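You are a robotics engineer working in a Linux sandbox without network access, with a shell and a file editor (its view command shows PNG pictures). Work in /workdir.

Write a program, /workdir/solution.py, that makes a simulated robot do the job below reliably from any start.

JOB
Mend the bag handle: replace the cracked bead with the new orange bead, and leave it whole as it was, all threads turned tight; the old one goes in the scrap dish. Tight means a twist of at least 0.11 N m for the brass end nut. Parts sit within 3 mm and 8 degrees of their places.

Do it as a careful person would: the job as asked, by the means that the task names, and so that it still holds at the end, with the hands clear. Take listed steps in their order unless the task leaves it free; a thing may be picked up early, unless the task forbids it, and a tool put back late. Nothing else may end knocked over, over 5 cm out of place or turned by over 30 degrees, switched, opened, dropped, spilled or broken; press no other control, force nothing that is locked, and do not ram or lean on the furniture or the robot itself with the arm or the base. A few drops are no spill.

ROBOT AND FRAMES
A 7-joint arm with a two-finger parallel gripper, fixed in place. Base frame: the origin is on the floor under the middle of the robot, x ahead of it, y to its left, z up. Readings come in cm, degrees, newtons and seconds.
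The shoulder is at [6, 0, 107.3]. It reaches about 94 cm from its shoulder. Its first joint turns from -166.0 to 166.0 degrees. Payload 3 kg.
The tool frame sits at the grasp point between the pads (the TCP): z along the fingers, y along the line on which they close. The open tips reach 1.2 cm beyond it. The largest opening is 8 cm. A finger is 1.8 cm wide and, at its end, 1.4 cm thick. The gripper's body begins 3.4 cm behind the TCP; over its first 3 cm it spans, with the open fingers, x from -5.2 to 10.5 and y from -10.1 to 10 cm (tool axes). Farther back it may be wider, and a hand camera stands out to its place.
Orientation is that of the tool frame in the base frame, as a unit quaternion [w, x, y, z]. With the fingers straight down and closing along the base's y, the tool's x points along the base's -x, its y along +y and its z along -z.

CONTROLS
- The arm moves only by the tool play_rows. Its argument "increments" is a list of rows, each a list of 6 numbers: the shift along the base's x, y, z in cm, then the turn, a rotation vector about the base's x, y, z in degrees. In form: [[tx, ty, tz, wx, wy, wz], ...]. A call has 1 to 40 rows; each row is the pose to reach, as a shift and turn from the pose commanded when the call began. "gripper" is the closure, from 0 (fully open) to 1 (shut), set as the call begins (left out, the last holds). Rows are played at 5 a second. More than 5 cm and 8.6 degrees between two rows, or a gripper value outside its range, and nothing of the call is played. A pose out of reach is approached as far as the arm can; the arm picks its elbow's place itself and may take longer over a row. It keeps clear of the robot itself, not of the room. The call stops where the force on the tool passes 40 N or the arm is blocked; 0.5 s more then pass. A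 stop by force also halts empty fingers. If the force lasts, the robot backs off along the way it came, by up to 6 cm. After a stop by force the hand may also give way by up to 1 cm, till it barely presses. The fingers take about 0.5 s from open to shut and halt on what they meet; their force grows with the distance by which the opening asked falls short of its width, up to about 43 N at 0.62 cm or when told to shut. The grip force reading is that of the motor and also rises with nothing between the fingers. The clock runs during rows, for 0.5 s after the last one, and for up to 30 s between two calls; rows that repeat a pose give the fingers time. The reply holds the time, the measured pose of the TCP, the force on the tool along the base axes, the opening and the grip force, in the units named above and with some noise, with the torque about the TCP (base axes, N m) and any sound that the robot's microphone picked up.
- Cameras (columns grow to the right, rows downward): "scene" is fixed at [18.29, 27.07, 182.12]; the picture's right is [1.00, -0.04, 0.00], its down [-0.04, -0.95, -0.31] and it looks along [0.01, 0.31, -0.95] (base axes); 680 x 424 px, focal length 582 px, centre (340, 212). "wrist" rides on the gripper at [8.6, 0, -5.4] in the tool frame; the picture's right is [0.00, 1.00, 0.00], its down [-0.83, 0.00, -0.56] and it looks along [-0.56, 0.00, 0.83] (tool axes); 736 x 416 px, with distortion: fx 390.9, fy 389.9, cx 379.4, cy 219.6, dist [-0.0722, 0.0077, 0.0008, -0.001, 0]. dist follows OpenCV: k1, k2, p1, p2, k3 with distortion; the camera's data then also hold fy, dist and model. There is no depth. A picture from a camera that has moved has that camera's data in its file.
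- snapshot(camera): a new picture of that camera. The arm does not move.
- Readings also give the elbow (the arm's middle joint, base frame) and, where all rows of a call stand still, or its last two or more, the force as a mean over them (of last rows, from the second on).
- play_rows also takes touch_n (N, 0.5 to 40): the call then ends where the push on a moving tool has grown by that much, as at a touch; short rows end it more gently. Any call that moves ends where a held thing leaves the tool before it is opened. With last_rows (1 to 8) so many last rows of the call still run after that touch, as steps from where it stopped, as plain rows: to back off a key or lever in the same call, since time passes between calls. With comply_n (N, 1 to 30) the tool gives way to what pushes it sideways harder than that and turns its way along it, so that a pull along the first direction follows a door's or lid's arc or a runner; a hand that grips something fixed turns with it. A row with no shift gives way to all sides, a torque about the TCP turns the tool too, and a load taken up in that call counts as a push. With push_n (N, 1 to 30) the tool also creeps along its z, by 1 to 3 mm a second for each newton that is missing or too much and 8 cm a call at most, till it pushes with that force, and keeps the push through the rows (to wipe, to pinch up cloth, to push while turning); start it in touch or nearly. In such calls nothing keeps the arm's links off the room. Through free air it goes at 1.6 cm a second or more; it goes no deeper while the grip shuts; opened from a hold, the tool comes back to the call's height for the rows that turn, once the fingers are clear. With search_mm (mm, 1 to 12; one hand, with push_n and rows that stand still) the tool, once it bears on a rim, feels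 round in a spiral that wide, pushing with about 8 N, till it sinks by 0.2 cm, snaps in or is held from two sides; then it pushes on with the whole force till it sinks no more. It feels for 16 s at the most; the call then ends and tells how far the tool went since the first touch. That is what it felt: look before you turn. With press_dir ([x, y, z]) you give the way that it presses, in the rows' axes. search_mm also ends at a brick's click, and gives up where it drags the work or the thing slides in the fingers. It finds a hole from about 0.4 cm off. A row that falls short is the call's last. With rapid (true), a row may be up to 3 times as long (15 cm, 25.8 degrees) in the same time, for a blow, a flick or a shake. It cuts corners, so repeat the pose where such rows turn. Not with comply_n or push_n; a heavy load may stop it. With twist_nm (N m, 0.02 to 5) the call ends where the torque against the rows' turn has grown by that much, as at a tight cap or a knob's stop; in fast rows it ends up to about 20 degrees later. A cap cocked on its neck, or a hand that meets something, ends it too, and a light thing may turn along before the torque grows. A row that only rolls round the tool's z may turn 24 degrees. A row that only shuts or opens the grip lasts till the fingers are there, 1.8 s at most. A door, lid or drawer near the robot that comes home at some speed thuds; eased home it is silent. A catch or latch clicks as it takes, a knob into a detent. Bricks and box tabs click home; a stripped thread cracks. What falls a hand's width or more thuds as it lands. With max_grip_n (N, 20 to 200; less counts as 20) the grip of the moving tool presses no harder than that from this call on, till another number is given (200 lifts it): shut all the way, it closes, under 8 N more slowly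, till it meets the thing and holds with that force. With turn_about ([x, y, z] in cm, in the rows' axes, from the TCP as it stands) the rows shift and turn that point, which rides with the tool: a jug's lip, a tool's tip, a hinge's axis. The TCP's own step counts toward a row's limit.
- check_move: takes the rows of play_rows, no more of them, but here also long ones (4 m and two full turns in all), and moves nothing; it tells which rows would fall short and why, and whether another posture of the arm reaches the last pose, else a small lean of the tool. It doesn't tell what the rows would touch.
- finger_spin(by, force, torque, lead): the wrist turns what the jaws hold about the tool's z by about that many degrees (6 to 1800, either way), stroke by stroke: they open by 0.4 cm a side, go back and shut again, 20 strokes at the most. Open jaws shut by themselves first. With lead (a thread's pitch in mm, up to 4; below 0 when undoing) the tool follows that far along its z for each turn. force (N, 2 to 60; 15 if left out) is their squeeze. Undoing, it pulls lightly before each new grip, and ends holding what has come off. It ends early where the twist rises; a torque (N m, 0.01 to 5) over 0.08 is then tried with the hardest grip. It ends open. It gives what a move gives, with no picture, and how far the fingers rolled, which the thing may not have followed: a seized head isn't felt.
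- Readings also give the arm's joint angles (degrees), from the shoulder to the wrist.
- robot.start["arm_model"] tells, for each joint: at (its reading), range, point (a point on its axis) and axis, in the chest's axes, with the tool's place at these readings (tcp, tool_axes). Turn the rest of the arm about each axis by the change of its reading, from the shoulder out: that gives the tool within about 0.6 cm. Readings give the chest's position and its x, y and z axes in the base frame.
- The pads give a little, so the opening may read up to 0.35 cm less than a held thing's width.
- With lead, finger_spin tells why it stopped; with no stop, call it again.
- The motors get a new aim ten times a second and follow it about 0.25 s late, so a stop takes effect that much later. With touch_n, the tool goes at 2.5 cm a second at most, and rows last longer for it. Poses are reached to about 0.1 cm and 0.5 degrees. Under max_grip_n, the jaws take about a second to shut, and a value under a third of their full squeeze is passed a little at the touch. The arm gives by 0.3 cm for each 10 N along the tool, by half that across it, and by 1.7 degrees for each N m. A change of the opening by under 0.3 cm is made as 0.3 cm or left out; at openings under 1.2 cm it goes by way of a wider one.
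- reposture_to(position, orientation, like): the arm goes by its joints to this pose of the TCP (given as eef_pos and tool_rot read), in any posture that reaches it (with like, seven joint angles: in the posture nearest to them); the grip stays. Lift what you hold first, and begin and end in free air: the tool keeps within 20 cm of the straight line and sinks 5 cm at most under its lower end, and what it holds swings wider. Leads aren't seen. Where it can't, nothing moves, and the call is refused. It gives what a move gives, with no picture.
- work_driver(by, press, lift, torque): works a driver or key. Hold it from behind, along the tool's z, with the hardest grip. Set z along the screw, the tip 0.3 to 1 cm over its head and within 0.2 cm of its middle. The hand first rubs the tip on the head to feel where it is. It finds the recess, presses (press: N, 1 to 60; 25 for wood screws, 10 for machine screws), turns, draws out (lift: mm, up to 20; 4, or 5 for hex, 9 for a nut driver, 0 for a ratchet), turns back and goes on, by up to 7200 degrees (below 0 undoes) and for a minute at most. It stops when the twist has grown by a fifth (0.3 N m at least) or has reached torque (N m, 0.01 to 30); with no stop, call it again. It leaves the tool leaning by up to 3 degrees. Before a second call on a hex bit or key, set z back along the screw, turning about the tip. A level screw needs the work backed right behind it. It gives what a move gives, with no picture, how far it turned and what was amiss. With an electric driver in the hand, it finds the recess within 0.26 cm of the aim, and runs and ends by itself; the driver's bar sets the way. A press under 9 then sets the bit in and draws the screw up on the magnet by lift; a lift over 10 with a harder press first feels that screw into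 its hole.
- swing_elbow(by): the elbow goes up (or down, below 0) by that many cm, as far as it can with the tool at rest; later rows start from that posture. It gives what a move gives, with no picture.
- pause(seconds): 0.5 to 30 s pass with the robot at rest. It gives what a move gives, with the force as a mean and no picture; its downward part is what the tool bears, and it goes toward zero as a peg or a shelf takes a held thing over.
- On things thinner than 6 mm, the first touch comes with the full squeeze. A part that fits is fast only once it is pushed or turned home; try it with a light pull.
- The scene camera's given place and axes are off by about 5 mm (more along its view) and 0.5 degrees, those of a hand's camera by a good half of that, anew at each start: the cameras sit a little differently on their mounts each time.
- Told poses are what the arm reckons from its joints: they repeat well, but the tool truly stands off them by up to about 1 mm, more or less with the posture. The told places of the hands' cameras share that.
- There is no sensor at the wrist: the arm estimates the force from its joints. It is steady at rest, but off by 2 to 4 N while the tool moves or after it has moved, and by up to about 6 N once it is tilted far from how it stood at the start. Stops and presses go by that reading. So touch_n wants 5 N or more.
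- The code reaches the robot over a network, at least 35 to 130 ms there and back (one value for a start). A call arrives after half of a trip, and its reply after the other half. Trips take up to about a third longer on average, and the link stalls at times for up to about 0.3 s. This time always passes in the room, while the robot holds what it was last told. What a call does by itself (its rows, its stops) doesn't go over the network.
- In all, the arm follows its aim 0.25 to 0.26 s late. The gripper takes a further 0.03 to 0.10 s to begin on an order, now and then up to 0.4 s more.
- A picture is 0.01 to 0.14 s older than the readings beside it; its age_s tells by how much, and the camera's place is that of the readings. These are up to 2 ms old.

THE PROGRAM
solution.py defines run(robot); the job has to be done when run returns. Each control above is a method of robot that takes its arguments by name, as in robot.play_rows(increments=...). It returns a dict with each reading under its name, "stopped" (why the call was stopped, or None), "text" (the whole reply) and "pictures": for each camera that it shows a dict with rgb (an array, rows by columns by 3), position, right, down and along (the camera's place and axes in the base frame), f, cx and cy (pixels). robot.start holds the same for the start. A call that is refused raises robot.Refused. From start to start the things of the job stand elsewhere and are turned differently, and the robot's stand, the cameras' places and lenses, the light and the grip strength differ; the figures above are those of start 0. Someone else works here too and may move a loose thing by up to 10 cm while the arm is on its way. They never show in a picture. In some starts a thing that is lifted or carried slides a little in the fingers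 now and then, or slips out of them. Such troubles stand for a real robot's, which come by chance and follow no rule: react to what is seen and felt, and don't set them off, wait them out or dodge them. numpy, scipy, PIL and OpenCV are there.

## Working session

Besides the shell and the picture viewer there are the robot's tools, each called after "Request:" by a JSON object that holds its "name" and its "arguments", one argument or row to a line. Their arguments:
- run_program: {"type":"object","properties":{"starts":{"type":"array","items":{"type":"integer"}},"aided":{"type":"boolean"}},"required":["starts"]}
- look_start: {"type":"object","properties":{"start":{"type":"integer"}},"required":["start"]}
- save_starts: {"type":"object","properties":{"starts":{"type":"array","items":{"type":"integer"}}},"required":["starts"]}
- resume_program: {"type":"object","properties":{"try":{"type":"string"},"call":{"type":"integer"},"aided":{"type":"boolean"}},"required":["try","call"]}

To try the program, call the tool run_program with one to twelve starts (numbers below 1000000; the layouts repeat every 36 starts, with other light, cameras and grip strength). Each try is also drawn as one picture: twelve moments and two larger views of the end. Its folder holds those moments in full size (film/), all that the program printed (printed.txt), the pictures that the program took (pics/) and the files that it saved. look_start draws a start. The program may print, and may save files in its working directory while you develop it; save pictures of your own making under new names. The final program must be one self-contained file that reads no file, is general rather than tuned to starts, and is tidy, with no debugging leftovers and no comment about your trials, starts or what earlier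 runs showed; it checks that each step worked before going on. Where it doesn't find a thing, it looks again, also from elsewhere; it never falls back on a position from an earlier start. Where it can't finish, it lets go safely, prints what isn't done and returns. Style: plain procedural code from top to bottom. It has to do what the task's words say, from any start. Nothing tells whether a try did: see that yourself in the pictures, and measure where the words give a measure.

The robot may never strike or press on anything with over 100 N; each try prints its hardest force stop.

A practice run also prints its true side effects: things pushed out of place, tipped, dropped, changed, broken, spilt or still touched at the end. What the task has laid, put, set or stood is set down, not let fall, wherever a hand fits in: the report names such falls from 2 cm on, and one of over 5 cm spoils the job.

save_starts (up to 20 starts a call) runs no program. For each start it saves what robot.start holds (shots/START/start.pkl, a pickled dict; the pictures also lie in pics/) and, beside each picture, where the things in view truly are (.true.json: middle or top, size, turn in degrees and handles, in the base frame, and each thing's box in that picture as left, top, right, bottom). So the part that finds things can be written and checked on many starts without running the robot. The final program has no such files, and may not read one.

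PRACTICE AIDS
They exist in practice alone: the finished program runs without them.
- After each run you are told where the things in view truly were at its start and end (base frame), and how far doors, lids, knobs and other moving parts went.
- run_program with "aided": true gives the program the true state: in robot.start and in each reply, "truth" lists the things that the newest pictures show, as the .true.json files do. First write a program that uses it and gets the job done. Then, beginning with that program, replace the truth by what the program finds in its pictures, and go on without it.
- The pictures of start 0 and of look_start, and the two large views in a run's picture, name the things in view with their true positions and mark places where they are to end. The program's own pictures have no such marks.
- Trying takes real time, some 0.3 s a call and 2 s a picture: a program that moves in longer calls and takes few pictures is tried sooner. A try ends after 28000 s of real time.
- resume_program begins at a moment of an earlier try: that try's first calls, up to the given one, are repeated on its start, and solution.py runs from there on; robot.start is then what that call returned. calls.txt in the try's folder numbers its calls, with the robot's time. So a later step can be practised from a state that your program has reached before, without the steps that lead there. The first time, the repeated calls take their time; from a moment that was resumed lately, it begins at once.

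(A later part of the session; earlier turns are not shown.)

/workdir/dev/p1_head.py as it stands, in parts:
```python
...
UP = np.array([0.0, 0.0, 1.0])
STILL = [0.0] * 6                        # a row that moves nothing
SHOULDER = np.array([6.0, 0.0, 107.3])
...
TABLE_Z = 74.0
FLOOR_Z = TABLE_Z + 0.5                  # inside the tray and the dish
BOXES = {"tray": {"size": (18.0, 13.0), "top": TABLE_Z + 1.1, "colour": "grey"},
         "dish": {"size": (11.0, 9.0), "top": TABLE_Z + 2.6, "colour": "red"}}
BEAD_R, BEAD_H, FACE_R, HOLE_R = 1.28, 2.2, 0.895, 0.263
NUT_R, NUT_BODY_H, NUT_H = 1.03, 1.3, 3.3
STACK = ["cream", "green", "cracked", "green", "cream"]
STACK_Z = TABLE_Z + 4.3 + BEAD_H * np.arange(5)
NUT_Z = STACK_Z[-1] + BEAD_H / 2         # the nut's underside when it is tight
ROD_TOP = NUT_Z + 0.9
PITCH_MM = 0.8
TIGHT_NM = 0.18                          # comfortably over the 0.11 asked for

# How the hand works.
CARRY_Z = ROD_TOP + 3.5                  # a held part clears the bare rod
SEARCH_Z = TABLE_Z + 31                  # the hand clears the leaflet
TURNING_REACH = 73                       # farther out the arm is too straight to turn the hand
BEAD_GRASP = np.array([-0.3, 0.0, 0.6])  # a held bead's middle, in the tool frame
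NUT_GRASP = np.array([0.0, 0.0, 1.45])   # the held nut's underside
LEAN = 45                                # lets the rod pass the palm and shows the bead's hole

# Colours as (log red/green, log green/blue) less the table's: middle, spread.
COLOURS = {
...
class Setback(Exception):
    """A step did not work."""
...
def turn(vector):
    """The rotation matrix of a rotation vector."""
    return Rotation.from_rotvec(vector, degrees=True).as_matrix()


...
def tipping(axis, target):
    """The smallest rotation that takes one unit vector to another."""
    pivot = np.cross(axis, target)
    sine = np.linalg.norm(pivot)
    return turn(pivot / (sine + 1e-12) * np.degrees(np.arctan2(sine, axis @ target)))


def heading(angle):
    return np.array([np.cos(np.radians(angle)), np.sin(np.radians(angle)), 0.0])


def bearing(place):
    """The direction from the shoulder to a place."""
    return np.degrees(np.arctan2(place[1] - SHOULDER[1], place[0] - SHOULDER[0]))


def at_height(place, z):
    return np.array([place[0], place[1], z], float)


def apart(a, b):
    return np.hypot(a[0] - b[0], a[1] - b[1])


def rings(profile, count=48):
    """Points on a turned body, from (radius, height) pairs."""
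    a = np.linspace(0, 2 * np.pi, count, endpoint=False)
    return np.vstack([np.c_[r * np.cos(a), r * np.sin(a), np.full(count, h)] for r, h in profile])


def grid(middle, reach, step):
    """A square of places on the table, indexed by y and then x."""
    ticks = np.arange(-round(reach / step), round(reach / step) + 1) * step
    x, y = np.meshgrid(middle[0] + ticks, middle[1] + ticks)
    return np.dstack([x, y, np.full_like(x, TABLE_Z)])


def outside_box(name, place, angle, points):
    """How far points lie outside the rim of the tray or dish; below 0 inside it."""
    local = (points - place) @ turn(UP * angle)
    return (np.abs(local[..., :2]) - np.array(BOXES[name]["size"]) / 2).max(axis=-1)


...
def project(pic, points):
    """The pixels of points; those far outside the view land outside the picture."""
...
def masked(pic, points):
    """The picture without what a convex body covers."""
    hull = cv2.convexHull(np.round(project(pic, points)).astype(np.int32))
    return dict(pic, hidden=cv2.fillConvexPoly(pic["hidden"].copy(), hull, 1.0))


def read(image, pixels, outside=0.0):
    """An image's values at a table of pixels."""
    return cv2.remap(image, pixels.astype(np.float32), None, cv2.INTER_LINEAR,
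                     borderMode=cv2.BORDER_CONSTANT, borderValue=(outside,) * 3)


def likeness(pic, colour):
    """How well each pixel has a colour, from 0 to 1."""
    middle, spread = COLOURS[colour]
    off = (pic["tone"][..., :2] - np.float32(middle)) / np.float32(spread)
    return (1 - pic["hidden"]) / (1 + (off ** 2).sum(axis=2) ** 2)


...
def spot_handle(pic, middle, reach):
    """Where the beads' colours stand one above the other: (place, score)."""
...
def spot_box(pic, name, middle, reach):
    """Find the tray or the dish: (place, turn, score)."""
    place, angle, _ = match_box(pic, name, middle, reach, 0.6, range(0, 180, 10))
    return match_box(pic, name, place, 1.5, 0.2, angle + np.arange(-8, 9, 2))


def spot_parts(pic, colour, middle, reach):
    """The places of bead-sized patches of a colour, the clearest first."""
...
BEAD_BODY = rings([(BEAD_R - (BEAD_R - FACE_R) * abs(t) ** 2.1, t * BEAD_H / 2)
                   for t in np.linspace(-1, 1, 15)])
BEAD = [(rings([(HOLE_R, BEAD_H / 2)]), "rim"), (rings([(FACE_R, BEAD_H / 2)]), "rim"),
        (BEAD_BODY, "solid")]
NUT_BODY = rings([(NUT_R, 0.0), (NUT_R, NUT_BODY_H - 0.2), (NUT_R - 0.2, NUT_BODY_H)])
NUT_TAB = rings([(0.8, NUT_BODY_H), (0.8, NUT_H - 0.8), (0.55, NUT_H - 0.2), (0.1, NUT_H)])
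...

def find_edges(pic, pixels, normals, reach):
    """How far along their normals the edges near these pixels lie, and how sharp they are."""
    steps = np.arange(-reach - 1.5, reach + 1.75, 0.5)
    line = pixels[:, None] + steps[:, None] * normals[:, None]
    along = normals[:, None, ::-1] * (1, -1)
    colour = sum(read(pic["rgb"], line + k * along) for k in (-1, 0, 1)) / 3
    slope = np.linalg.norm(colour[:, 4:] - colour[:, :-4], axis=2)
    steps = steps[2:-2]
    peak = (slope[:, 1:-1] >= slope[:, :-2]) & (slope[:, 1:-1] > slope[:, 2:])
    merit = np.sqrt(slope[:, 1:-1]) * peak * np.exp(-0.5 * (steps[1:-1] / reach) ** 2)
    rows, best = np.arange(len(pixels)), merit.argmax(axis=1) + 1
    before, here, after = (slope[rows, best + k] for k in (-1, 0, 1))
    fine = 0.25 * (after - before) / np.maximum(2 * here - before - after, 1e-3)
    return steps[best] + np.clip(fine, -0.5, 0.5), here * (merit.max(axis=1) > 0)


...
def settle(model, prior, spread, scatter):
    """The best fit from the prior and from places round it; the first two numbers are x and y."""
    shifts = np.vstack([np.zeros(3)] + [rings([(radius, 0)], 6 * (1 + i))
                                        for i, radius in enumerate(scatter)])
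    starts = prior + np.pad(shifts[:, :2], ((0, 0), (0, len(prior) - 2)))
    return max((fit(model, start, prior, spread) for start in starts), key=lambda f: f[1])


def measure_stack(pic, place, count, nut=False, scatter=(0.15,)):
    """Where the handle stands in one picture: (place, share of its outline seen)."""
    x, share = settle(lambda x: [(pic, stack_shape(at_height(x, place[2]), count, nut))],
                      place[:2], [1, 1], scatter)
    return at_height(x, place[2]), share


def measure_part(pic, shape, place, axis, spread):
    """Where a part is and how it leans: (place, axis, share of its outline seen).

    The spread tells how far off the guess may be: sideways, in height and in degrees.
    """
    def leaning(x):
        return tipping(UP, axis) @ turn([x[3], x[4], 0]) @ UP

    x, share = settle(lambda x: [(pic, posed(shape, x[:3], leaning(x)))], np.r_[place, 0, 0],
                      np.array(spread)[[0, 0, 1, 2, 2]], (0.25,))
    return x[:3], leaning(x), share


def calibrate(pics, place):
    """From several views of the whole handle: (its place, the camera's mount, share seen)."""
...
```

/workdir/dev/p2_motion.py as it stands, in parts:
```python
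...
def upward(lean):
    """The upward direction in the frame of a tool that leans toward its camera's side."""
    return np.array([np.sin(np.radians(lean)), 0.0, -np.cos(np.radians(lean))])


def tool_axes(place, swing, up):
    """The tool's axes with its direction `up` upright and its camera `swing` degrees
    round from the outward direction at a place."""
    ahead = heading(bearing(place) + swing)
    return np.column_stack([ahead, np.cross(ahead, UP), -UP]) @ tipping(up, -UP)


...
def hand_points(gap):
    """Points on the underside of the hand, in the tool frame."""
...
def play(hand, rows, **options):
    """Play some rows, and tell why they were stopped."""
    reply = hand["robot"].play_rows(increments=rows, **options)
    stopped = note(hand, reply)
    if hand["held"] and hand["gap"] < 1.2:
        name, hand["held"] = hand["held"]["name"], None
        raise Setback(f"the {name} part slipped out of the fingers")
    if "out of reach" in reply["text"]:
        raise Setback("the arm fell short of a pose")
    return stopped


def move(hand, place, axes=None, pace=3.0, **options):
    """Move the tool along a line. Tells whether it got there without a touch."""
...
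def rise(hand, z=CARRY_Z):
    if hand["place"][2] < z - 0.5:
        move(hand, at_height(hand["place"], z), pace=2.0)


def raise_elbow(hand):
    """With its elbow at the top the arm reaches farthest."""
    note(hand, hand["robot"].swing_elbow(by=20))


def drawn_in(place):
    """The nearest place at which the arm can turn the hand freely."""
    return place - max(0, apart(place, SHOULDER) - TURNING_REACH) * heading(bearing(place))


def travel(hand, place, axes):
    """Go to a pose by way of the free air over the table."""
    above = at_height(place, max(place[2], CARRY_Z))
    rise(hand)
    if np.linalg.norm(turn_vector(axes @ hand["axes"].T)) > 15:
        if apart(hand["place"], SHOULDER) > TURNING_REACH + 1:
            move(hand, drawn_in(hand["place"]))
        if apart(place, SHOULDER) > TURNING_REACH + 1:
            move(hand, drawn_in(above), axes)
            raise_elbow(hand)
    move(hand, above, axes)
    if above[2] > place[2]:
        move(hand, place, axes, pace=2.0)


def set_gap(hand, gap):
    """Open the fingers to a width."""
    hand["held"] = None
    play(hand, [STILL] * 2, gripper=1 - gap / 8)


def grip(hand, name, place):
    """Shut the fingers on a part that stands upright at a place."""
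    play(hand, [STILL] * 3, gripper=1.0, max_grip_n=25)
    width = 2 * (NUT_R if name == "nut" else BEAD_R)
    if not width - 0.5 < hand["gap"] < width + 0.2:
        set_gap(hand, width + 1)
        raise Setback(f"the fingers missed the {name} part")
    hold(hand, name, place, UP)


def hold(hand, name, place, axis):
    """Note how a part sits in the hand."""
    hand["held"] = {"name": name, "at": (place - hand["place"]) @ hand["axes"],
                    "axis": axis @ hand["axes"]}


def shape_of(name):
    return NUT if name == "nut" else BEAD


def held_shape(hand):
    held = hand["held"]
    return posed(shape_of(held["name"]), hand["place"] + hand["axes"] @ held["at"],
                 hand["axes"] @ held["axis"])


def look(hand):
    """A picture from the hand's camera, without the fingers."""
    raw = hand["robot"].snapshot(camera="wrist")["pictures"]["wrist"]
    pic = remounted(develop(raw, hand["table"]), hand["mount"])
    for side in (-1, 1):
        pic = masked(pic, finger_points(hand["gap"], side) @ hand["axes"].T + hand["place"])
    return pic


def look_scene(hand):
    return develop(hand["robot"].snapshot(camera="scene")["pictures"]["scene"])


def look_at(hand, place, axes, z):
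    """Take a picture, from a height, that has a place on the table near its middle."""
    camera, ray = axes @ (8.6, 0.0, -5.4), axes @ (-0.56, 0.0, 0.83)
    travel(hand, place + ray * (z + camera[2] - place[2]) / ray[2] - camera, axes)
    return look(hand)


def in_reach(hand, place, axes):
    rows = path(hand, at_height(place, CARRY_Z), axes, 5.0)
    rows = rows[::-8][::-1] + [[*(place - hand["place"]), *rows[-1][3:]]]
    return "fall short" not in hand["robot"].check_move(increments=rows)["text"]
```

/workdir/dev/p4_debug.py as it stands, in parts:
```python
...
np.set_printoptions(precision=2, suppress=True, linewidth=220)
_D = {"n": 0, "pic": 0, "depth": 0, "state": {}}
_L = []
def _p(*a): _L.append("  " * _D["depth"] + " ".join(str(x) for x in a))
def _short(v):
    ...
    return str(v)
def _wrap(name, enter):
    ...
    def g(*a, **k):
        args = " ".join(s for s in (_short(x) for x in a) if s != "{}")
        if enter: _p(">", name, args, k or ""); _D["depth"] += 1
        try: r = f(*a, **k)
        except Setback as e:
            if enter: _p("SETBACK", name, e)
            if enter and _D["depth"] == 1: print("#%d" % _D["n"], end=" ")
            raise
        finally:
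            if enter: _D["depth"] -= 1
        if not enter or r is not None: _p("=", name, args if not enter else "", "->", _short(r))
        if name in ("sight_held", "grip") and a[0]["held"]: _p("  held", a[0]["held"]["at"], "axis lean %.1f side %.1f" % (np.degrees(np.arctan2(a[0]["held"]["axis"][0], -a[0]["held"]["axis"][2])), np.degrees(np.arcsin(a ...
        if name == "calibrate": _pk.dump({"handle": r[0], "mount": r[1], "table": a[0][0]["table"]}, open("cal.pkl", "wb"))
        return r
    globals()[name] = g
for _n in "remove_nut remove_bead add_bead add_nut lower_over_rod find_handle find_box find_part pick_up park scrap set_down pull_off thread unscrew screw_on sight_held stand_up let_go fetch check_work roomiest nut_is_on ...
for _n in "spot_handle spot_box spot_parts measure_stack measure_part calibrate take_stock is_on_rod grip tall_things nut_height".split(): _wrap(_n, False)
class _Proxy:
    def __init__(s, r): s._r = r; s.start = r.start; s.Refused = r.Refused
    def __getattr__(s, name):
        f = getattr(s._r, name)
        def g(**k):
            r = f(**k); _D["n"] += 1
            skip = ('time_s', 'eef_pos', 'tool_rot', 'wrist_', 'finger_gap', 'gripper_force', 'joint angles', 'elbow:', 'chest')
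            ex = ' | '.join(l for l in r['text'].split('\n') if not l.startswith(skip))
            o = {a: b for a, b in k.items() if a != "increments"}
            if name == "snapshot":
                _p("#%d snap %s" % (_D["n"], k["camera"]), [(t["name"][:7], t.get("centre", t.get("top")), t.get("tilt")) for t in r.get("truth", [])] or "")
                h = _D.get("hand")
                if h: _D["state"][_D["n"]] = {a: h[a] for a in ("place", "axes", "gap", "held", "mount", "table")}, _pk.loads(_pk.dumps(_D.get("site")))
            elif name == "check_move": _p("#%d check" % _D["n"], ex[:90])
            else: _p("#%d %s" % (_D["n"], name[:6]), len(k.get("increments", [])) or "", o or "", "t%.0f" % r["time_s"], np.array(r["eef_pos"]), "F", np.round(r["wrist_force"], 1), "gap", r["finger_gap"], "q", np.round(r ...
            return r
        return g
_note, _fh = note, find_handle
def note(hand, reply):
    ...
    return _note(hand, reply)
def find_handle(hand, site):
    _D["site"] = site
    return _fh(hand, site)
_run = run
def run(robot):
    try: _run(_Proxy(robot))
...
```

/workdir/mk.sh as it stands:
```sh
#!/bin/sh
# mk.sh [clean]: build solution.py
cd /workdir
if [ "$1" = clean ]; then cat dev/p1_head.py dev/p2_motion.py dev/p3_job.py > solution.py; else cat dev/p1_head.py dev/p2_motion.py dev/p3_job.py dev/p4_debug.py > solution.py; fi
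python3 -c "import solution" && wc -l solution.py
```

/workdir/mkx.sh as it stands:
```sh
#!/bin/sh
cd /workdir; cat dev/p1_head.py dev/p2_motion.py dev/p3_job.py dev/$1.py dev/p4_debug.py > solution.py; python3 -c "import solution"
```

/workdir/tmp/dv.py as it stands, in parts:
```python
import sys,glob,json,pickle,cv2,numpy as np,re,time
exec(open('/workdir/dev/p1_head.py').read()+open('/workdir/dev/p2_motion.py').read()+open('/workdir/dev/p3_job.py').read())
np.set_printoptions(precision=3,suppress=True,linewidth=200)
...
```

```bash
cd /workdir && cp dev/p1_head.py dev/p1_v2.py && cp dev/p2_motion.py dev/p2_v2.py && cp dev/p3_job.py dev/p3_v2.py && python3 - <<'E'
p='dev/p1_head.py'; s=open(p).read()
a=s.index('BEAD_R, BEAD_H, FACE_R'); b=s.index('# Colours as')
s=s[:a]+'''BEAD_R, BEAD_H, FACE_R, HOLE_R = 1.28, 2.2, 0.895, 0.263
NUT_R, NUT_H, TAB_H = 1.03, 1.3, 2.0     # the nut's round body, and the tab on it
STACK = ["cream", "green", "cracked", "green", "cream"]
STACK_Z = TABLE_Z + 4.3 + BEAD_H * np.arange(5)
NUT_Z = STACK_Z[-1] + (BEAD_H + NUT_H) / 2
ROD_TOP = STACK_Z[-1] + 2.0
PERCH_Z = ROD_TOP - 1.1 + BEAD_H / 2     # a bead that has caught on the rod's shoulder
PITCH_MM, THREAD_TURNS = 0.8, 6
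TIGHT_NM = (0.18, 0.15, 0.13)            # all over the 0.11 asked for; a weak grip needs the less

# How the hand works.
CARRY_Z = ROD_TOP + 3.5                  # a held part clears the bare rod
SEARCH_Z = TABLE_Z + 31                  # the hand clears the leaflet
TURNING_REACH = 73                       # farther out the arm is too straight to turn the hand
LEAN = 45                                # lets the rod pass the palm and shows the bead's hole
LEAN_RANGE = (-20, 48)                   # beyond it the hand would meet the table

'''+s[b:]
a=s.index('NUT_BODY = rings'); b=s.index('def find_edges')
s=s[:a]+'''NUT_BODY = rings([(NUT_R, -NUT_H / 2), (NUT_R, NUT_H / 2 - 0.2), (NUT_R - 0.2, NUT_H / 2)])
NUT_TAB = rings([(0.8, 0), (0.8, TAB_H - 0.8), (0.55, TAB_H - 0.2), (0.1, TAB_H)]) + UP * NUT_H / 2

# The two kinds of part, about the middles of their bodies. The grasp is where that
# middle sits in the tool frame; the lean is the tool's, give or take the slack.
BEAD = {"shape": [(rings([(HOLE_R, BEAD_H / 2)]), "rim"), (rings([(FACE_R, BEAD_H / 2)]), "rim"),
                  (BEAD_BODY, "solid")],
        "radius": BEAD_R, "height": BEAD_H, "opening": 3.4,
        "grasp": np.array([-0.3, 0.0, 0.6]), "lean": LEAN, "slack": 14}
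NUT = {"shape": [(NUT_TAB, "cover"), (NUT_BODY, "solid")],
       "radius": NUT_R, "height": NUT_H, "opening": 2.9,
       "grasp": np.array([0.0, 0.0, 0.88]), "lean": 0, "slack": 6}


def part_of(name):
    return NUT if name == "nut" else BEAD


def posed(shape, place, axis=UP):
    return [(points @ tipping(UP, axis).T + place, kind) for points, kind in shape]


def stack_shape(place, count, nut=False):
    """The lowest beads of the handle, and its nut."""
    shape = [(points + UP * NUT_Z, "cover") for points in (NUT_TAB, NUT_BODY) if nut]
    shape += [(BEAD_BODY + UP * z, "solid") for z in STACK_Z[:count][::-1]]
    return posed(shape, place - UP * TABLE_Z)


'''+s[b:]
s=s.replace('''BEAD = [(rings([(HOLE_R, BEAD_H / 2)]), "rim"), (rings([(FACE_R, BEAD_H / 2)]), "rim"),
        (BEAD_BODY, "solid")]
''','')
s=s.replace('''def measure_part(pic, shape, place, axis, spread):''','''def measure_part(pic, name, place, axis, spread, scatter=(0.25,)):''')
s=s.replace('''    x, share = settle(lambda x: [(pic, posed(shape, x[:3], leaning(x)))], np.r_[place, 0, 0],
                      np.array(spread)[[0, 0, 1, 2, 2]], (0.25,))''','''    x, share = settle(lambda x: [(pic, posed(part_of(name)["shape"], x[:3], leaning(x)))],
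                      np.r_[place, 0, 0], np.array(spread)[[0, 0, 1, 2, 2]], scatter)''')
s=s.replace('''def at_height(place, z):''','''def angle_between(a, b):
    return np.degrees(np.arccos(np.clip(a @ b, -1, 1)))


def at_height(place, z):''')
open(p,'w').write(s)

p='dev/p2_motion.py'; s=open(p).read()
s=s.replace('''        name, hand["held"] = hand["held"]["name"], None
        raise Setback(f"the {name} part slipped out of the fingers")''','''        hand.update(held=None, dropped=at_height(hand["place"], TABLE_Z))
        raise Setback("the part slipped out of the fingers")''')
s=s.replace('''    if above[2] > place[2]:
        move(hand, place, axes, pace=2.0)
''','''    if above[2] > place[2] and not move(hand, place, axes, pace=1.0, touch_n=12):
        raise Setback("the hand met something on its way down")
''')
a=s.index('def grip(hand'); b=s.index('def look(hand)')
s=s[:a]+'''def hold(hand, name, place, axis):
    """Note how a part sits in the hand."""
    hand["held"] = {"name": name, "at": (place - hand["place"]) @ hand["axes"],
                    "axis": axis @ hand["axes"]}


def grip(hand, name, place, axis=UP):
    """Shut the fingers on a part."""
    part = part_of(name)
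    play(hand, [STILL] * 3, gripper=1.0, max_grip_n=25)
    if not -0.5 < hand["gap"] - 2 * part["radius"] < 0.2:
        set_gap(hand, part["opening"])
        raise Setback(f"the fingers missed the {name} part")
    hold(hand, name, place, axis if axis @ hand["axes"][:, 2] < 0 else -axis)


def held_pose(hand):
    return hand["place"] + hand["axes"] @ hand["held"]["at"], hand["axes"] @ hand["held"]["axis"]


def without_held(hand, pic):
    """The picture without the part that the hand holds."""
    if not hand["held"]:
        return pic
    points = np.vstack([p for p, _ in posed(part_of(hand["held"]["name"])["shape"], *held_pose(hand))])
    return masked(pic, 1.15 * points - 0.15 * points.mean(axis=0))


def sight_held(hand, pic):
    """Measure how the held part sits between the fingers, where the picture tells."""
    name = hand["held"]["name"]
    spread = (0.2, 0.2, 3) if name == "nut" else (0.3, 0.3, 8)
    place, axis, share = measure_part(pic, name, *held_pose(hand), spread)
    if share > 0.4:
        hold(hand, name, place, axis)


def check_grasp(hand):
    """Make sure that the held part sits as it must for work on the rod."""
    held = hand["held"]
    part = part_of(held["name"])
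    if (np.linalg.norm(held["at"] - part["grasp"]) > 0.5
            or angle_between(held["axis"], upward(part["lean"])) > part["slack"]):
        raise Setback(f"the {held['name']} part needs a new grip")


'''+s[b:]
open(p,'w').write(s)
E
cat > dev/p3_job.py <<'E'


# ---------------------------------------------------------------- keeping track of things

def work_swing(place):
    """How far round from the outward direction a leaning hand has most play in its joints."""
    return -40 if apart(place, SHOULDER) > 77 else -50


def find_handle(hand, site):
    """Find the handle, and from views all round it the camera's true mount."""
    for swing in (0, 35, -35, 70):
        if swing:
            aside = at_height(SHOULDER + 45 * heading(bearing(hand["place"]) + swing), SEARCH_Z + 6)
            move(hand, aside, tool_axes(aside, -180, upward(0)))
        rough, score = spot_handle(look_scene(hand), SHOULDER, 90)
        if score < 0.4:
            continue
        pics = [look_at(hand, at_height(rough, STACK_Z[0]), tool_axes(rough, -180, upward(0)),
                        SEARCH_Z)]
        rough, score = spot_handle(pics[0], rough, 8)
        if score > 0.4:
            break
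    else:
        raise Setback("the handle was not found")
    hand["table"] = pics[0]["table"]
    rough, _ = measure_stack(pics[0], rough, 5, True, (0.4, 0.8))
    for swing, lean, back, z in ((-270, 0, 3, 7), (-100, 0, 3, 7), (-50, LEAN, 7, 9),
                                 (-70, 30, 0, 6), (-180, 0, 2, 6)):
        behind = drawn_in(rough - back * heading(bearing(rough)))
        travel(hand, at_height(behind, ROD_TOP + z), tool_axes(rough, swing, upward(lean)))
        pics.append(look(hand))
    place, mount, share = calibrate(pics, rough)
    if share < 0.6:
        raise Setback("the handle could not be measured")
    site["handle"], hand["mount"] = place, mount


def is_in(site, name, place):
    return name in site and outside_box(name, *site[name], place) < 0


def ground(site, place):
    """The height of what a loose part at this place rests on."""
    return FLOOR_Z if is_in(site, "tray", place) or is_in(site, "dish", place) else TABLE_Z


def bare(hand, site, pic):
    """The picture without the handle and without what the hand holds."""
    pic = masked(pic, rings([(1.5, 0), (1.5, ROD_TOP - TABLE_Z)]) + site["handle"])
    pic = masked(pic, rings([(2.0, 0), (2.0, 3.4)]) + site["handle"])
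    return without_held(hand, pic)


def resting_pose(site, pic, name, spot):
    """How a part near a spot stands or lies: (place, axis, how well that fits)."""
    part, floor = part_of(name), ground(site, spot)
    like = likeness(pic, name)

    def judged(place, axis, share):
        if name == "nut":
            tab = place + np.outer(np.linspace(0.7, 2.2, 8), axis)
            share *= np.clip(2 * read(like, project(pic, tab)[None]).mean(), 0.3, 1)
        return place, axis, share

    poses = [judged(*measure_part(pic, name, at_height(spot, floor + part["height"] / 2), UP,
                                  (1, 0.02, 0.1), (0.3, 0.6)))]
    if poses[0][2] < 0.6:
        for axis in rings([(1, 0)], 12):
            if name == "nut" or axis @ (pic["place"] - spot) >= 0:
                guess = at_height(spot - 0.5 * axis * (name == "nut"), floor + part["radius"])
                poses.append(judged(*measure_part(pic, name, guess, axis, (1, 0.02, 8))))
    return max(poses, key=lambda pose: pose[2])


def see_part(site, pic, name, middle, reach):
    """Note where a picture shows a loose part, if it does, and give its axis."""
    others = [place for other, place in site["loose"].items() if other != name]
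    for spot in spot_parts(pic, name, middle, reach)[:4]:
        if all(apart(spot, other) > 1.5 for other in others):
            place, axis, share = resting_pose(site, pic, name, spot)
            if share > 0.35:
                site["loose"][name] = place
                return axis
    return None


def take_stock(site, pic, middle):
    """Note the places of the tray and the dish where a picture shows them, and name those."""
    seen = []
    for name in BOXES:
        place, angle, score = spot_box(pic, name, middle, 30)
        if score > 0.45:
            site[name] = (place, angle)
            seen.append(name)
    return seen


def search_places(site):
    """Places from over which the whole of the work area can be seen."""
    ahead = bearing(site["handle"])
    distance = np.clip(apart(site["handle"], SHOULDER) - 8, 50, 68)
    return [at_height(SHOULDER + distance * heading(ahead + off), TABLE_Z)
            for off in (25, 0, 50, -25)]


def overview(hand, place, z=CARRY_Z + 2):
    """Look down on a place, keeping a held nut upright."""
    if hand["held"] and angle_between(hand["held"]["axis"], upward(0)) < 15:
        return look_at(hand, place, tool_axes(place, -100, upward(0)), z)
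    return look_at(hand, place, tool_axes(place, work_swing(place), upward(LEAN)), z)


def find_box(hand, site, name):
    """Look down on the tray or the dish and note where it stands. Gives the picture."""
    if name not in site:
        place, angle, score = spot_box(look_scene(hand), name, site["handle"], 55)
        if score > 0.42:
            site[name] = (place, angle)
    for search in [None] * (name in site) + search_places(site):
        if search is not None:
            pic = overview(hand, search, SEARCH_Z)
            if name not in take_stock(site, bare(hand, site, pic), search):
                continue
        place = site[name][0]
        pic = overview(hand, place)
        if name in take_stock(site, bare(hand, site, pic), place):
            return pic
    raise Setback(f"the {name} was not found")


def find_part(hand, site, name):
    """Look for a loose part, first where it should be: (its axis, the picture)."""
    last = at_height(site["loose"].get(name, hand["dropped"]), TABLE_Z)
    for place, z in [(last, CARRY_Z + 2)] + [(place, SEARCH_Z) for place in search_places(site)]:
        pic = bare(hand, site, overview(hand, place, z))
        take_stock(site, pic, place)
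        for middle, reach in ((last, 2), (place, 25)):
            axis = see_part(site, pic, name, middle, reach)
            if axis is not None:
                return axis, pic
    raise Setback(f"the {name} part was not found")


# ---------------------------------------------------------------- picking and placing

def tall_things(site, pic, middle):
    """Places beyond a spot that are not bare table, such as the leaflet's foot."""
    cells = grid(middle, 18, 0.6)
    strange = read(likeness(pic, "wood") + pic["hidden"], project(pic, cells), 1.0) < 0.2
    strange &= (cells - middle) @ heading(bearing(middle)) > -3
    strange &= np.linalg.norm(cells - site["handle"], axis=2) > 5
    for name in BOXES:
        if name in site:
            strange &= outside_box(name, *site[name], cells) > 1.5
    strange = cv2.morphologyEx(strange.astype(np.uint8), cv2.MORPH_OPEN, np.ones((7, 7)))
    return cells[strange > cv2.erode(strange, np.ones((3, 3)))]


def obstacles(site, pic, middle, but=None):
    """What stands on the table near a place, as rows of posts: x, y, radius, top."""
    posts = [(*site["handle"][:2], 1.4, ROD_TOP), (*site["handle"][:2], 2.2, TABLE_Z + 3.4),
             (*site["handle"][:2], 4.0, TABLE_Z + 0.8)]
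    posts += [(x, y, 0.3, SEARCH_Z) for x, y, _ in tall_things(site, pic, middle)]
    for name, place in site["loose"].items():
        if name != but:
            posts.append((*place[:2], BEAD_R, FLOOR_Z + (NUT_H + TAB_H if name == "nut" else BEAD_H)))
    for name, box in BOXES.items():
        if name in site:
            cells = grid(site[name][0], 12, 0.3)
            rim = cells[np.abs(outside_box(name, *site[name], cells) + 0.25) < 0.16]
            posts += [(x, y, 0.3, box["top"]) for x, y, _ in rim]
    return np.array(posts)


def roomiest(hand, poses, gap, posts):
    """Of tool poses in order of liking, the first that is in reach and clear of the posts."""
    def clearance(pose):
        points = hand_points(gap) @ pose[1].T + pose[0]
        beside = np.linalg.norm(points[:, None, :2] - posts[:, :2], axis=2) - posts[:, 2]
        return min(np.maximum(beside, points[:, 2:] - posts[:, 3]).min(), 0.5)

    for place, axes in sorted(poses, key=clearance, reverse=True)[:25]:
        if in_reach(hand, place, axes):
            return place, axes
    raise Setback("the place is out of reach")


def facings(place, up):
    """Orientations of the tool with its direction `up` upright, in order of liking."""
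    if angle_between(up, upward(LEAN)) > 30:
        swings = [-180 + off for off in (0, 30, -30, 60, -60, 90, -90, 120, -120)]
    else:
        swings = [work_swing(place) + off for off in (0, -15, 15, -30, 30, -45, 45, -60, -90)]
    return [tool_axes(place, swing, up) for swing in swings]


def grasps(name, place, axis):
    """Orientations for taking a part: a lying one so that leaning over will stand it up."""
    if axis[2] > 0.7:
        leans = (0, 20, -15) if name == "nut" else (LEAN, LEAN - 6, 25, 0)
        return [axes for lean in leans for axes in facings(place, upward(lean))]
    swing = bearing(SHOULDER + axis) - bearing(place)
    ends = (0,) if name == "nut" else (0, 180)
    return [tool_axes(place, swing + end + side, upward(lean))
            for side, lean in ((0, LEAN_RANGE[0]), (180, LEAN), (0, -5), (180, 25)) for end in ends]


def pick_up(hand, site, name):
    """Take a loose part, looking at it again from just above."""
    part = part_of(name)
    set_gap(hand, part["opening"])
    axis, pic = find_part(hand, site, name)
    place = site["loose"][name]
    poses = [(place - axes @ part["grasp"], axes) for axes in grasps(name, place, axis)]
    target, axes = roomiest(hand, poses, part["opening"], obstacles(site, pic, place, but=name))
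    travel(hand, target + 4.5 * UP, axes)
    axis_now = see_part(site, bare(hand, site, look(hand)), name, place, 1.5)
    if axis_now is None or abs(axis_now @ axis) < 0.9:
        raise Setback(f"the {name} part is not as it was seen")
    place = site["loose"][name]
    target = place - axes @ part["grasp"]
    move(hand, target + 2.8 * UP, axes, pace=1.0)
    if not move(hand, target, axes, pace=0.6, touch_n=9) and hand["place"][2] > target[2] + 0.45:
        raise Setback(f"the fingers met something beside the {name} part")
    grip(hand, name, place, axis_now)
    del site["loose"][name]
    rise(hand)


def set_down(hand, site, pic, spots, leans=()):
    """Stand the held part on the roomiest of some spots and let go of it.

    It goes down as upright as the hand can hold it, or else at one of the other leans.
    """
    held = hand["held"]
    name, part = held["name"], part_of(held["name"])
    lean = np.degrees(np.arctan2(held["axis"][0], -held["axis"][2]))
    body = posed(part["shape"], held["at"], held["axis"])[-1][0]
    poses = [(at_height(spot - axes @ held["at"], ground(site, spot) - (body @ axes[2]).min()), axes)
             for spot in spots for lean in (np.clip(lean, *LEAN_RANGE), *leans)
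             for axes in facings(spot, upward(lean))]
    posts = obstacles(site, bare(hand, site, pic), spots[0])
    target, axes = roomiest(hand, poses, part["opening"], posts)
    travel(hand, target + 2.8 * UP, axes)
    move(hand, target - 0.15 * UP, axes, pace=0.6, touch_n=8)
    if hand["place"][2] > target[2] + 0.7:
        raise Setback(f"something is in the way of the {name} part")
    site["loose"][name] = held_pose(hand)[0]
    set_gap(hand, part["opening"])
    move(hand, target + 4.5 * UP, axes, pace=1.0)


def park(hand, site):
    """Stand the held part in the tray, well apart from the others."""
    pic = find_box(hand, site, "tray")
    sight_held(hand, pic)
    middle, angle = site["tray"]
    rest = bare(hand, site, pic)
    for name, last in list(site["loose"].items()):
        if is_in(site, "tray", last) and see_part(site, rest, name, last, 2) is None:
            see_part(site, rest, name, middle, 12)
    spots = [middle + turn(UP * angle) @ (x, y, 0) for x in (-5, 0, 5) for y in (-2.4, 2.4)]
    ahead = heading(bearing(middle) + work_swing(middle))
    spots.sort(key=lambda spot: -spot @ ahead)
    spots.sort(key=lambda spot: -min([4.5] + [apart(spot, p) for p in site["loose"].values()]))
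    set_down(hand, site, pic, spots[:2])


def scrap(hand, site):
    """Lay the held bead in the dish, and see that it is there."""
    pic = find_box(hand, site, "dish")
    sight_held(hand, pic)
    set_down(hand, site, pic, [site["dish"][0]], (33, 22))
    if not is_scrapped(hand, site):
        raise Setback("the cracked bead is not in the dish")


def is_scrapped(hand, site):
    pic = bare(hand, site, find_box(hand, site, "dish"))
    return any(is_in(site, "dish", spot) for spot in spot_parts(pic, "cracked", site["dish"][0], 7))


# ---------------------------------------------------------------- work on the rod

def sight_rod(hand, site, up):
    """Take a picture from just behind the rod, leaning as for a bead."""
    handle = site["handle"]
    behind = heading(bearing(handle) + work_swing(handle))
    travel(hand, at_height(handle - 3.4 * behind, CARRY_Z), tool_axes(handle, work_swing(handle), up))
    return look(hand)


def sight_nut(hand, site):
    """Take a picture from just behind the rod, upright as for the nut."""
    handle = site["handle"]
    z = CARRY_Z if hand["held"] else CARRY_Z + 1
    travel(hand, at_height(handle - 2 * heading(bearing(handle)), z), tool_axes(handle, -180, upward(0)))
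    return look(hand)


def rod_place(pic, site, count, nut=False):
    """Where the rod stands, as the arm reckons in its present posture."""
    place, share = measure_stack(pic, site["handle"], count, nut)
    return place if share > 0.4 and apart(place, site["handle"]) < 0.4 else site["handle"]


def tone_at(pic, points):
    return np.median(read(pic["tone"], project(pic, points)[None])[0], axis=0)


def bead_on_rod(hand, site, level):
    """Where the bead of a level is on the rod, or None: green and other beads take turns."""
    pic = sight_rod(hand, site, upward(LEAN))
    place, _, share = measure_part(pic, "bead", at_height(site["handle"], PERCH_Z), UP, (0.1, 0.03, 2))
    if share < 0.55:
        place = at_height(rod_place(pic, site, level + 1), STACK_Z[level])
    is_green = tone_at(pic, rings([(1.05, 0.7)]) + place)[0] < -0.42
    return place if is_green == (STACK[level] == "green") else None


def nut_on_rod(hand, site):
    """Where the nut is on the rod, or None."""
    pic = sight_nut(hand, site)
    guess = at_height(rod_place(pic, site, 5, nut=True), NUT_Z + 0.25)
    if tone_at(pic, rings([(0.7, 0), (0.7, 0.5)]) + guess)[1] < 0.2:
        return None
    return max((measure_part(pic, "nut", guess + dz * UP, UP, (0.03, 0.4, 1), ())
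                for dz in (-0.25, 0, 0.25)), key=lambda pose: pose[2])[0]


def pull_off(hand, site, name, place):
    """Lift the top bead off the rod."""
    set_gap(hand, 4.0)
    axes = tool_axes(place, work_swing(place), upward(LEAN))
    target = place - axes @ BEAD["grasp"]
    move(hand, at_height(target, CARRY_Z), axes, pace=1.5)
    move(hand, target + 1.5 * UP, axes, pace=1.5)
    move(hand, target, axes, pace=0.6)
    grip(hand, name, place)
    move(hand, at_height(hand["place"], CARRY_Z), pace=0.7)


def lower_over_rod(hand, rod, axes, seat_z):
    """Lower the held part over the rod's tip to a height, feeling its way past rims."""
    name = hand["held"]["name"]
    offset = axes @ hand["held"]["at"]
    tip = at_height(rod, ROD_TOP + part_of(name)["height"] / 2) - offset
    move(hand, tip + 1.5 * UP, axes, pace=1.0)
    move(hand, tip + 0.9 * UP, axes, pace=0.6)
    tip += (tip - hand["place"]) * (0.5, 0.5, 0)
    move(hand, tip + 0.3 * UP, axes, pace=0.6)
    move(hand, at_height(tip, seat_z - offset[2] - 0.05), axes, pace=0.25, touch_n=6)
    for _ in range(4):
        if held_pose(hand)[0][2] > seat_z + 0.25:
            play(hand, [STILL] * 3, push_n=8, search_mm=2, press_dir=[0, 0, -1])
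    if held_pose(hand)[0][2] > seat_z + 0.4:
        raise Setback(f"the {name} part did not go onto the rod")


def thread(hand, site, level):
    """Lower the held bead over the rod and down onto the one below."""
    pic = sight_rod(hand, site, hand["held"]["axis"])
    sight_held(hand, pic)
    check_grasp(hand)
    rod = rod_place(without_held(hand, pic), site, level)
    lower_over_rod(hand, rod, tool_axes(rod, work_swing(rod), hand["held"]["axis"]), STACK_Z[level])
    hand["dropped"] = rod
    set_gap(hand, 4.0)
    rise(hand)


def reach_for_nut(hand, place):
    """Bring the open fingers down round the nut on the rod."""
    axes = tool_axes(place, -180, upward(0))
    target = place - axes @ NUT["grasp"]
    set_gap(hand, 3.4)
    move(hand, at_height(target, CARRY_Z + 1), axes, pace=1.0)
    move(hand, target + 1.5 * UP, axes, pace=1.0)
    move(hand, target, axes, pace=0.6)


def spin(hand, by, **options):
    """Turn the nut by about so many degrees, and tell why it stopped if it did so sooner."""
    left = abs(by)
    for _ in range(8):
        reply = hand["robot"].finger_spin(by=np.sign(by) * min(left, 1800), force=15, **options)
        left -= abs(reply["fingers rolled"])
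        if note(hand, reply) or left < 30:
            break
        raise_elbow(hand)
    return reply["stopped"] or ""


def unscrew(hand, place):
    """Turn the nut off the rod and keep hold of it."""
    reach_for_nut(hand, place)
    if "come off" not in spin(hand, -360 * (THREAD_TURNS + 2), lead=-PITCH_MM):
        set_gap(hand, 3.4)
        raise Setback("the nut did not come off")
    grip(hand, "nut", hand["place"] + hand["axes"] @ NUT["grasp"] - 0.25 * UP)
    move(hand, at_height(hand["place"], CARRY_Z), pace=0.6)
    raise_elbow(hand)


def start_nut(hand, site):
    """Set the held nut on the start of the rod's thread."""
    pic = sight_nut(hand, site)
    sight_held(hand, pic)
    check_grasp(hand)
    rod = rod_place(without_held(hand, pic), site, 5)
    lower_over_rod(hand, rod, tool_axes(rod, -180, upward(0)), NUT_Z + THREAD_TURNS * PITCH_MM / 10)
    hand.update(held=None, dropped=rod)


def tighten(hand):
    """Run the nut down, then try its twist again with the fingers clear of the beads."""
    play(hand, [STILL], max_grip_n=200)
    spin(hand, 360 * (THREAD_TURNS + 1), lead=PITCH_MM, torque=TIGHT_NM[0])
    set_gap(hand, 3.4)
    move(hand, at_height(hand["place"], NUT_Z + NUT["grasp"][2] + 0.1), pace=0.6)
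    tight = any("torque asked for" in spin(hand, 120, torque=torque) for torque in TIGHT_NM)
    set_gap(hand, 4.0)
    rise(hand, CARRY_Z + 1)
    if not tight:
        raise Setback("the nut did not come tight")


# ---------------------------------------------------------------- the steps of the job
# Each step first sees how things are, so that it can be begun again after a setback.

def find_new_bead(hand, site):
    find_box(hand, site, "tray")
    hand["dropped"] = site["tray"][0]
    find_part(hand, site, "orange")


def remove_nut(hand, site):
    if not hand["held"]:
        place = nut_on_rod(hand, site)
        if place is None:
            pick_up(hand, site, "nut")
        else:
            unscrew(hand, place)
    park(hand, site)


def remove_bead(hand, site, name, level):
    if not hand["held"]:
        place = None if name in site["loose"] else bead_on_rod(hand, site, level)
        if place is None:
            pick_up(hand, site, name)
        else:
            pull_off(hand, site, name, place)
    if name == "cracked":
        scrap(hand, site)
    else:
        park(hand, site)


def add_bead(hand, site, name, level):
    if hand["held"]:
        park(hand, site)
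    place = None if name in site["loose"] else bead_on_rod(hand, site, level)
    if place is None:
        pick_up(hand, site, name)
    elif place[2] > STACK_Z[level] + 1:
        pull_off(hand, site, name, place)
    else:
        return
    check_grasp(hand)
    thread(hand, site, level)
    place = bead_on_rod(hand, site, level)
    if place is None or place[2] > STACK_Z[level] + 1:
        raise Setback(f"the {name} bead is not in its place")


def add_nut(hand, site):
    if hand["held"]:
        park(hand, site)
    place = None if "nut" in site["loose"] else nut_on_rod(hand, site)
    if place is None:
        pick_up(hand, site, "nut")
        check_grasp(hand)
        start_nut(hand, site)
    else:
        reach_for_nut(hand, place)
    tighten(hand)
    place = nut_on_rod(hand, site)
    if place is None:
        raise Setback("the nut is not on the rod")
    if place[2] > NUT_Z + 0.3:
        unscrew(hand, place)
        raise Setback("the nut came tight before it was down")


def check_scrap(hand, site):
    if hand["held"] or not is_scrapped(hand, site):
        if not hand["held"]:
            pick_up(hand, site, "cracked")
        scrap(hand, site)


STEPS = [("finding the handle", find_handle),
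         ("finding the new bead", find_new_bead),
         ("taking the nut off", remove_nut),
         ("taking the cream bead off", remove_bead, "cream", 4),
         ("taking the green bead off", remove_bead, "green", 3),
         ("scrapping the cracked bead", remove_bead, "cracked", 2),
         ("threading the orange bead", add_bead, "orange", 2),
         ("threading the green bead", add_bead, "green", 3),
         ("threading the cream bead", add_bead, "cream", 4),
         ("screwing the nut tight", add_nut),
         ("checking the scrap dish", check_scrap)]


def succeeds(hand, site, title, step, *details, tries=7):
    """Do a step, beginning it again from a safe height where it goes wrong."""
    for _ in range(tries):
        try:
            rise(hand)
            step(hand, site, *details)
            return True
        except (Setback, hand["robot"].Refused) as setback:
            print(f"Setback in {title}: {setback}.")
    return False


def stand_clear(hand, site):
    """Put down what the hand still holds, and lift the hand away from the work."""
    if hand["held"]:
        park(hand, site)
    travel(hand, drawn_in(at_height(hand["place"], CARRY_Z + 6)), hand["axes"])


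def run(robot):
    hand = {"robot": robot, "held": None, "mount": np.zeros(6), "table": None}
    site = {"loose": {}}
    note(hand, robot.start)
    to_do = list(STEPS)
    while to_do and succeeds(hand, site, *to_do[0]):
        del to_do[0]
    succeeds(hand, site, "standing clear", stand_clear, tries=3)
    if to_do:
        print("Not done: " + ", ".join(title for title, *_ in to_do) + ".")
    else:
        print("The handle is mended, its nut is tight and the cracked bead is in the scrap dish.")
E
python3 - <<'E'
p='/workdir/dev/p4_debug.py'; s=open(p).read()
a=s.index('for _n in "remove_nut'); b=s.index('class _Proxy')
s=s[:a]+'''for _n in "find_new_bead remove_nut remove_bead add_bead add_nut check_scrap lower_over_rod find_handle find_box find_part pick_up park scrap set_down pull_off thread unscrew start_nut tighten sight_held bead_on_rod nut_on_rod is_scrapped stand_clear".split(): _wrap(_n, True)
for _n in "spot_handle spot_box spot_parts measure_stack measure_part resting_pose calibrate grip tone_at roomiest".split(): _wrap(_n, False)
'''+s[b:]
s=s.replace('''        args = " ".join(s for s in (_short(x) for x in a) if s != "{}")''','''        args = " ".join(s for s in (_short(x) for x in a) if s != "{}") if name != "roomiest" else ""
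        if name == "measure_part" and _D["stack"][-1] == "resting_pose": return f(*a, **k)
        _D["stack"].append(name)''')
s=s.replace('''        finally:
            if enter: _D["depth"] -= 1''','''        finally:
            _D["stack"].pop()
            if enter: _D["depth"] -= 1''')
s=s.replace('"state": {}}','"state": {}, "stack": [""]}\nFAULTS = globals().get("FAULTS", [])')
s=s.replace('''            r = f(**k); _D["n"] += 1
''','''            h = _D.get("hand"); r = None
            if name == "play_rows" and h and h["held"] and FAULTS:
                for fl in FAULTS:
                    rows = np.array(k["increments"])
                    if fl["name"] == h["held"]["name"] and all(x in _D["stack"] for x in fl["in"].split()) and len(rows) >= 3 and "push_n" not in k and not fl.get("used"):
                        fl["skip"] = fl.get("skip", 0) - 1
                        if fl["skip"] >= 0: continue
                        fl["used"] = 1
                        n = max(1, int(len(rows) * fl["at"]))
                        if "z" in fl: n = 1 + int(np.argmin(np.abs(h["place"][2] + rows[:, 2] - fl["z"])))
                        r = f(increments=rows[:n].tolist())
                        if fl.get("tilt"):
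                            _note(h, r); w = h["axes"][:, 1] * fl["tilt"] + h["axes"][:, 0] * fl.get("side", 0)
                            m = int(np.linalg.norm(w) / 8) + 1
                            f(increments=[[0, 0, 0, *(w * i / m)] for i in range(1, m + 1)])
                        f(increments=[[0] * 6] * 3, gripper=0.55)
                        r = f(increments=[[0] * 6] * 6, gripper=1.0); r["stopped"] = "the held thing left the tool"
                        _p("FAULT", fl); print("FAULT", fl["name"], fl["in"], end="; ")
                        break
            if r is None: r = f(**k)
            _D["n"] += 1
''')
s=s.replace('''def find_handle(hand, site):
    _D["site"] = site
    return _fh(hand, site)
''','''def find_handle(hand, site):
    _D["site"] = site
    return _fh(hand, site)
STEPS = [(s[0], globals()[{"finding the handle": "find_handle"}.get(s[0], s[1].__name__)], *s[2:]) for s in STEPS]
''')
s=s.replace('''[(t["name"][:7], t.get("centre", t.get("top")), t.get("tilt")) for t in r.get("truth", [])] or "")''','''" ".join("%s%s/%s/%s" % (t["name"][:5], t["centre"], t.get("tilt"), t.get("yaw")) for t in r.get("truth", []) if "centre" in t and (("bead" in t["name"] and "tray" not in t["name"] and not (t["centre"][2] in (78.3, 80.5))) or "nut" in t["name"])).replace(", ", ","))''')
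s=s.replace('''            o = {a: b for''','''            import re as _re
            ex = _re.sub(r"joints allow[^]]*]|mean force: [^]]*]|; the commanded pose[^|]*|\\| stopped.*", "", ex).strip(" |")
            o = {a: b for''')
s=s.replace('''("STOP " + str(r["stopped"]))''','''("STOP " + str(r["stopped"]).split(";")[0])''')
open(p,'w').write(s)
E
./mk.sh
```

```text
1243 solution.py
```

Request:
{"name": "run_program", "arguments": {
  "starts": [5,29],
  "aided": true
}}

```text
start 5: the program ran to its end; ended at 222 s after 37 calls; force stops 0; side effects: handle end is still touched; picture: runs/024_start5/film.png
truly, at the start (base frame, cm): cream bead middle [45.5, 55.0, 78.3], turned 0.0 degrees; green bead middle [45.5, 55.0, 80.5], turned 0.0 degrees; orange bead middle [13.0, 48.5, 75.6], turned 0.0 degrees; green bead middle [45.5, 55.0, 84.9], turned 0.0 degrees; cream bead middle [45.5, 55.0, 87.1], turned 0.0 degrees; handle rod middle [45.5, 55.0, 81.7], turned 0.0 degrees; brass end nut middle [45.5, 55.0, 89.8], turned 0.0 degrees; cracked bead middle [45.5, 55.0, 82.7], turned 0.0 degrees; scrap dish top [33.9, 56.0, 74.5], turned -81.0 degrees; bead tray middle [17.5, 47.5, 74.5], turned 0.0 degrees; scrap dish middle [33.9, 56.0, 75.3], turned -81.0 degrees
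truly, at the end (base frame, cm): cream bead middle [45.5, 55.0, 78.3], turned 0.0 degrees; green bead middle [45.5, 55.0, 80.5], turned 0.0 degrees; orange bead middle [13.0, 48.5, 75.6], turned 0.0 degrees; green bead middle [45.5, 55.0, 84.9], turned 0.0 degrees; cream bead middle [45.5, 55.0, 87.1], turned 0.0 degrees; handle rod middle [45.5, 55.0, 81.7], turned 0.0 degrees; brass end nut middle [25.8, 43.7, 94.7], turned -91.0 degrees; cracked bead middle [45.5, 55.0, 82.7], turned 0.0 degrees; scrap dish top [33.9, 56.0, 74.5], turned -81.0 degrees; bead tray middle [17.5, 47.5, 74.5], turned 0.0 degrees; scrap dish middle [33.9, 56.0, 75.3], turned -81.0 degrees
y: r = f(*a, **k)
             ~^^^^^^^^^
  File "solution.py", line 845, in set_down
    for spot in spots for lean in (np.clip(lean, *LEAN_RANGE), *leans)
                                           ^^^^
UnboundLocalError: cannot access local variable 'lean' where it is not associated with a value

start 29: the program ran to its end; ended at 282 s after 42 calls; force stops 0; side effects: handle end is still touched; picture: runs/024_start29/film.png
truly, at the start (base frame, cm): cream bead middle [45.5, 70.0, 78.3], turned 0.0 degrees; green bead middle [45.5, 70.0, 80.5], turned 0.0 degrees; orange bead middle [13.0, 63.5, 75.6], turned 0.0 degrees; green bead middle [45.5, 70.0, 84.9], turned 0.0 degrees; cream bead middle [45.5, 70.0, 87.1], turned 0.0 degrees; handle rod middle [45.5, 70.0, 81.7], turned 0.0 degrees; brass end nut middle [45.5, 70.0, 89.8], turned 0.0 degrees; cracked bead middle [45.5, 70.0, 82.7], turned 0.0 degrees; scrap dish top [34.7, 73.3, 74.5], turned 85.0 degrees; bead tray middle [17.5, 62.5, 74.5], turned 0.0 degrees
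truly, at the end (base frame, cm): cream bead middle [45.5, 70.0, 78.3], turned 0.0 degrees; green bead middle [45.5, 70.0, 80.5], turned 0.0 degrees; orange bead middle [13.0, 63.5, 75.6], turned 0.0 degrees; green bead middle [45.5, 70.0, 84.9], turned 0.0 degrees; cream bead middle [45.5, 70.0, 87.1], turned 1.0 degrees; brass end nut middle [25.9, 59.1, 94.6], turned 2.0 degrees; cracked bead middle [45.5, 70.0, 82.7], turned 0.0 degrees; scrap dish top [34.7, 73.3, 74.5], turned 85.0 degrees; bead tray middle [17.5, 62.5, 74.5], turned 0.0 degrees; scrap dish middle [34.7, 73.3, 75.3], turned 85.0 degrees; bag handle leaflet middle [15.4, 94.1, 87.3], turned -8.0 degrees
y: r = f(*a, **k)
             ~^^^^^^^^^
  File "solution.py", line 845, in set_down
    for spot in spots for lean in (np.clip(lean, *LEAN_RANGE), *leans)
                                           ^^^^
UnboundLocalError: cannot access local variable 'lean' where it is not associated with a value
```

```bash
cd /workdir && python3 - <<'E'
p='/workdir/dev/p3_job.py'; s=open(p).read()
s=s.replace('''    lean = np.degrees(np.arctan2(held["axis"][0], -held["axis"][2]))
''','''    upright = np.clip(np.degrees(np.arctan2(held["axis"][0], -held["axis"][2])), *LEAN_RANGE)
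''')
s=s.replace('''             for spot in spots for lean in (np.clip(lean, *LEAN_RANGE), *leans)
             for axes in facings(spot, upward(lean))]''','''             for spot in spots for lean in (upright, *leans) for axes in facings(spot, upward(lean))]''')
open(p,'w').write(s)
E
./mk.sh; python3 -m pyflakes solution.py 2>&1 | head
```

```text
1242 solution.py
python3.13: No module named pyflakes
```

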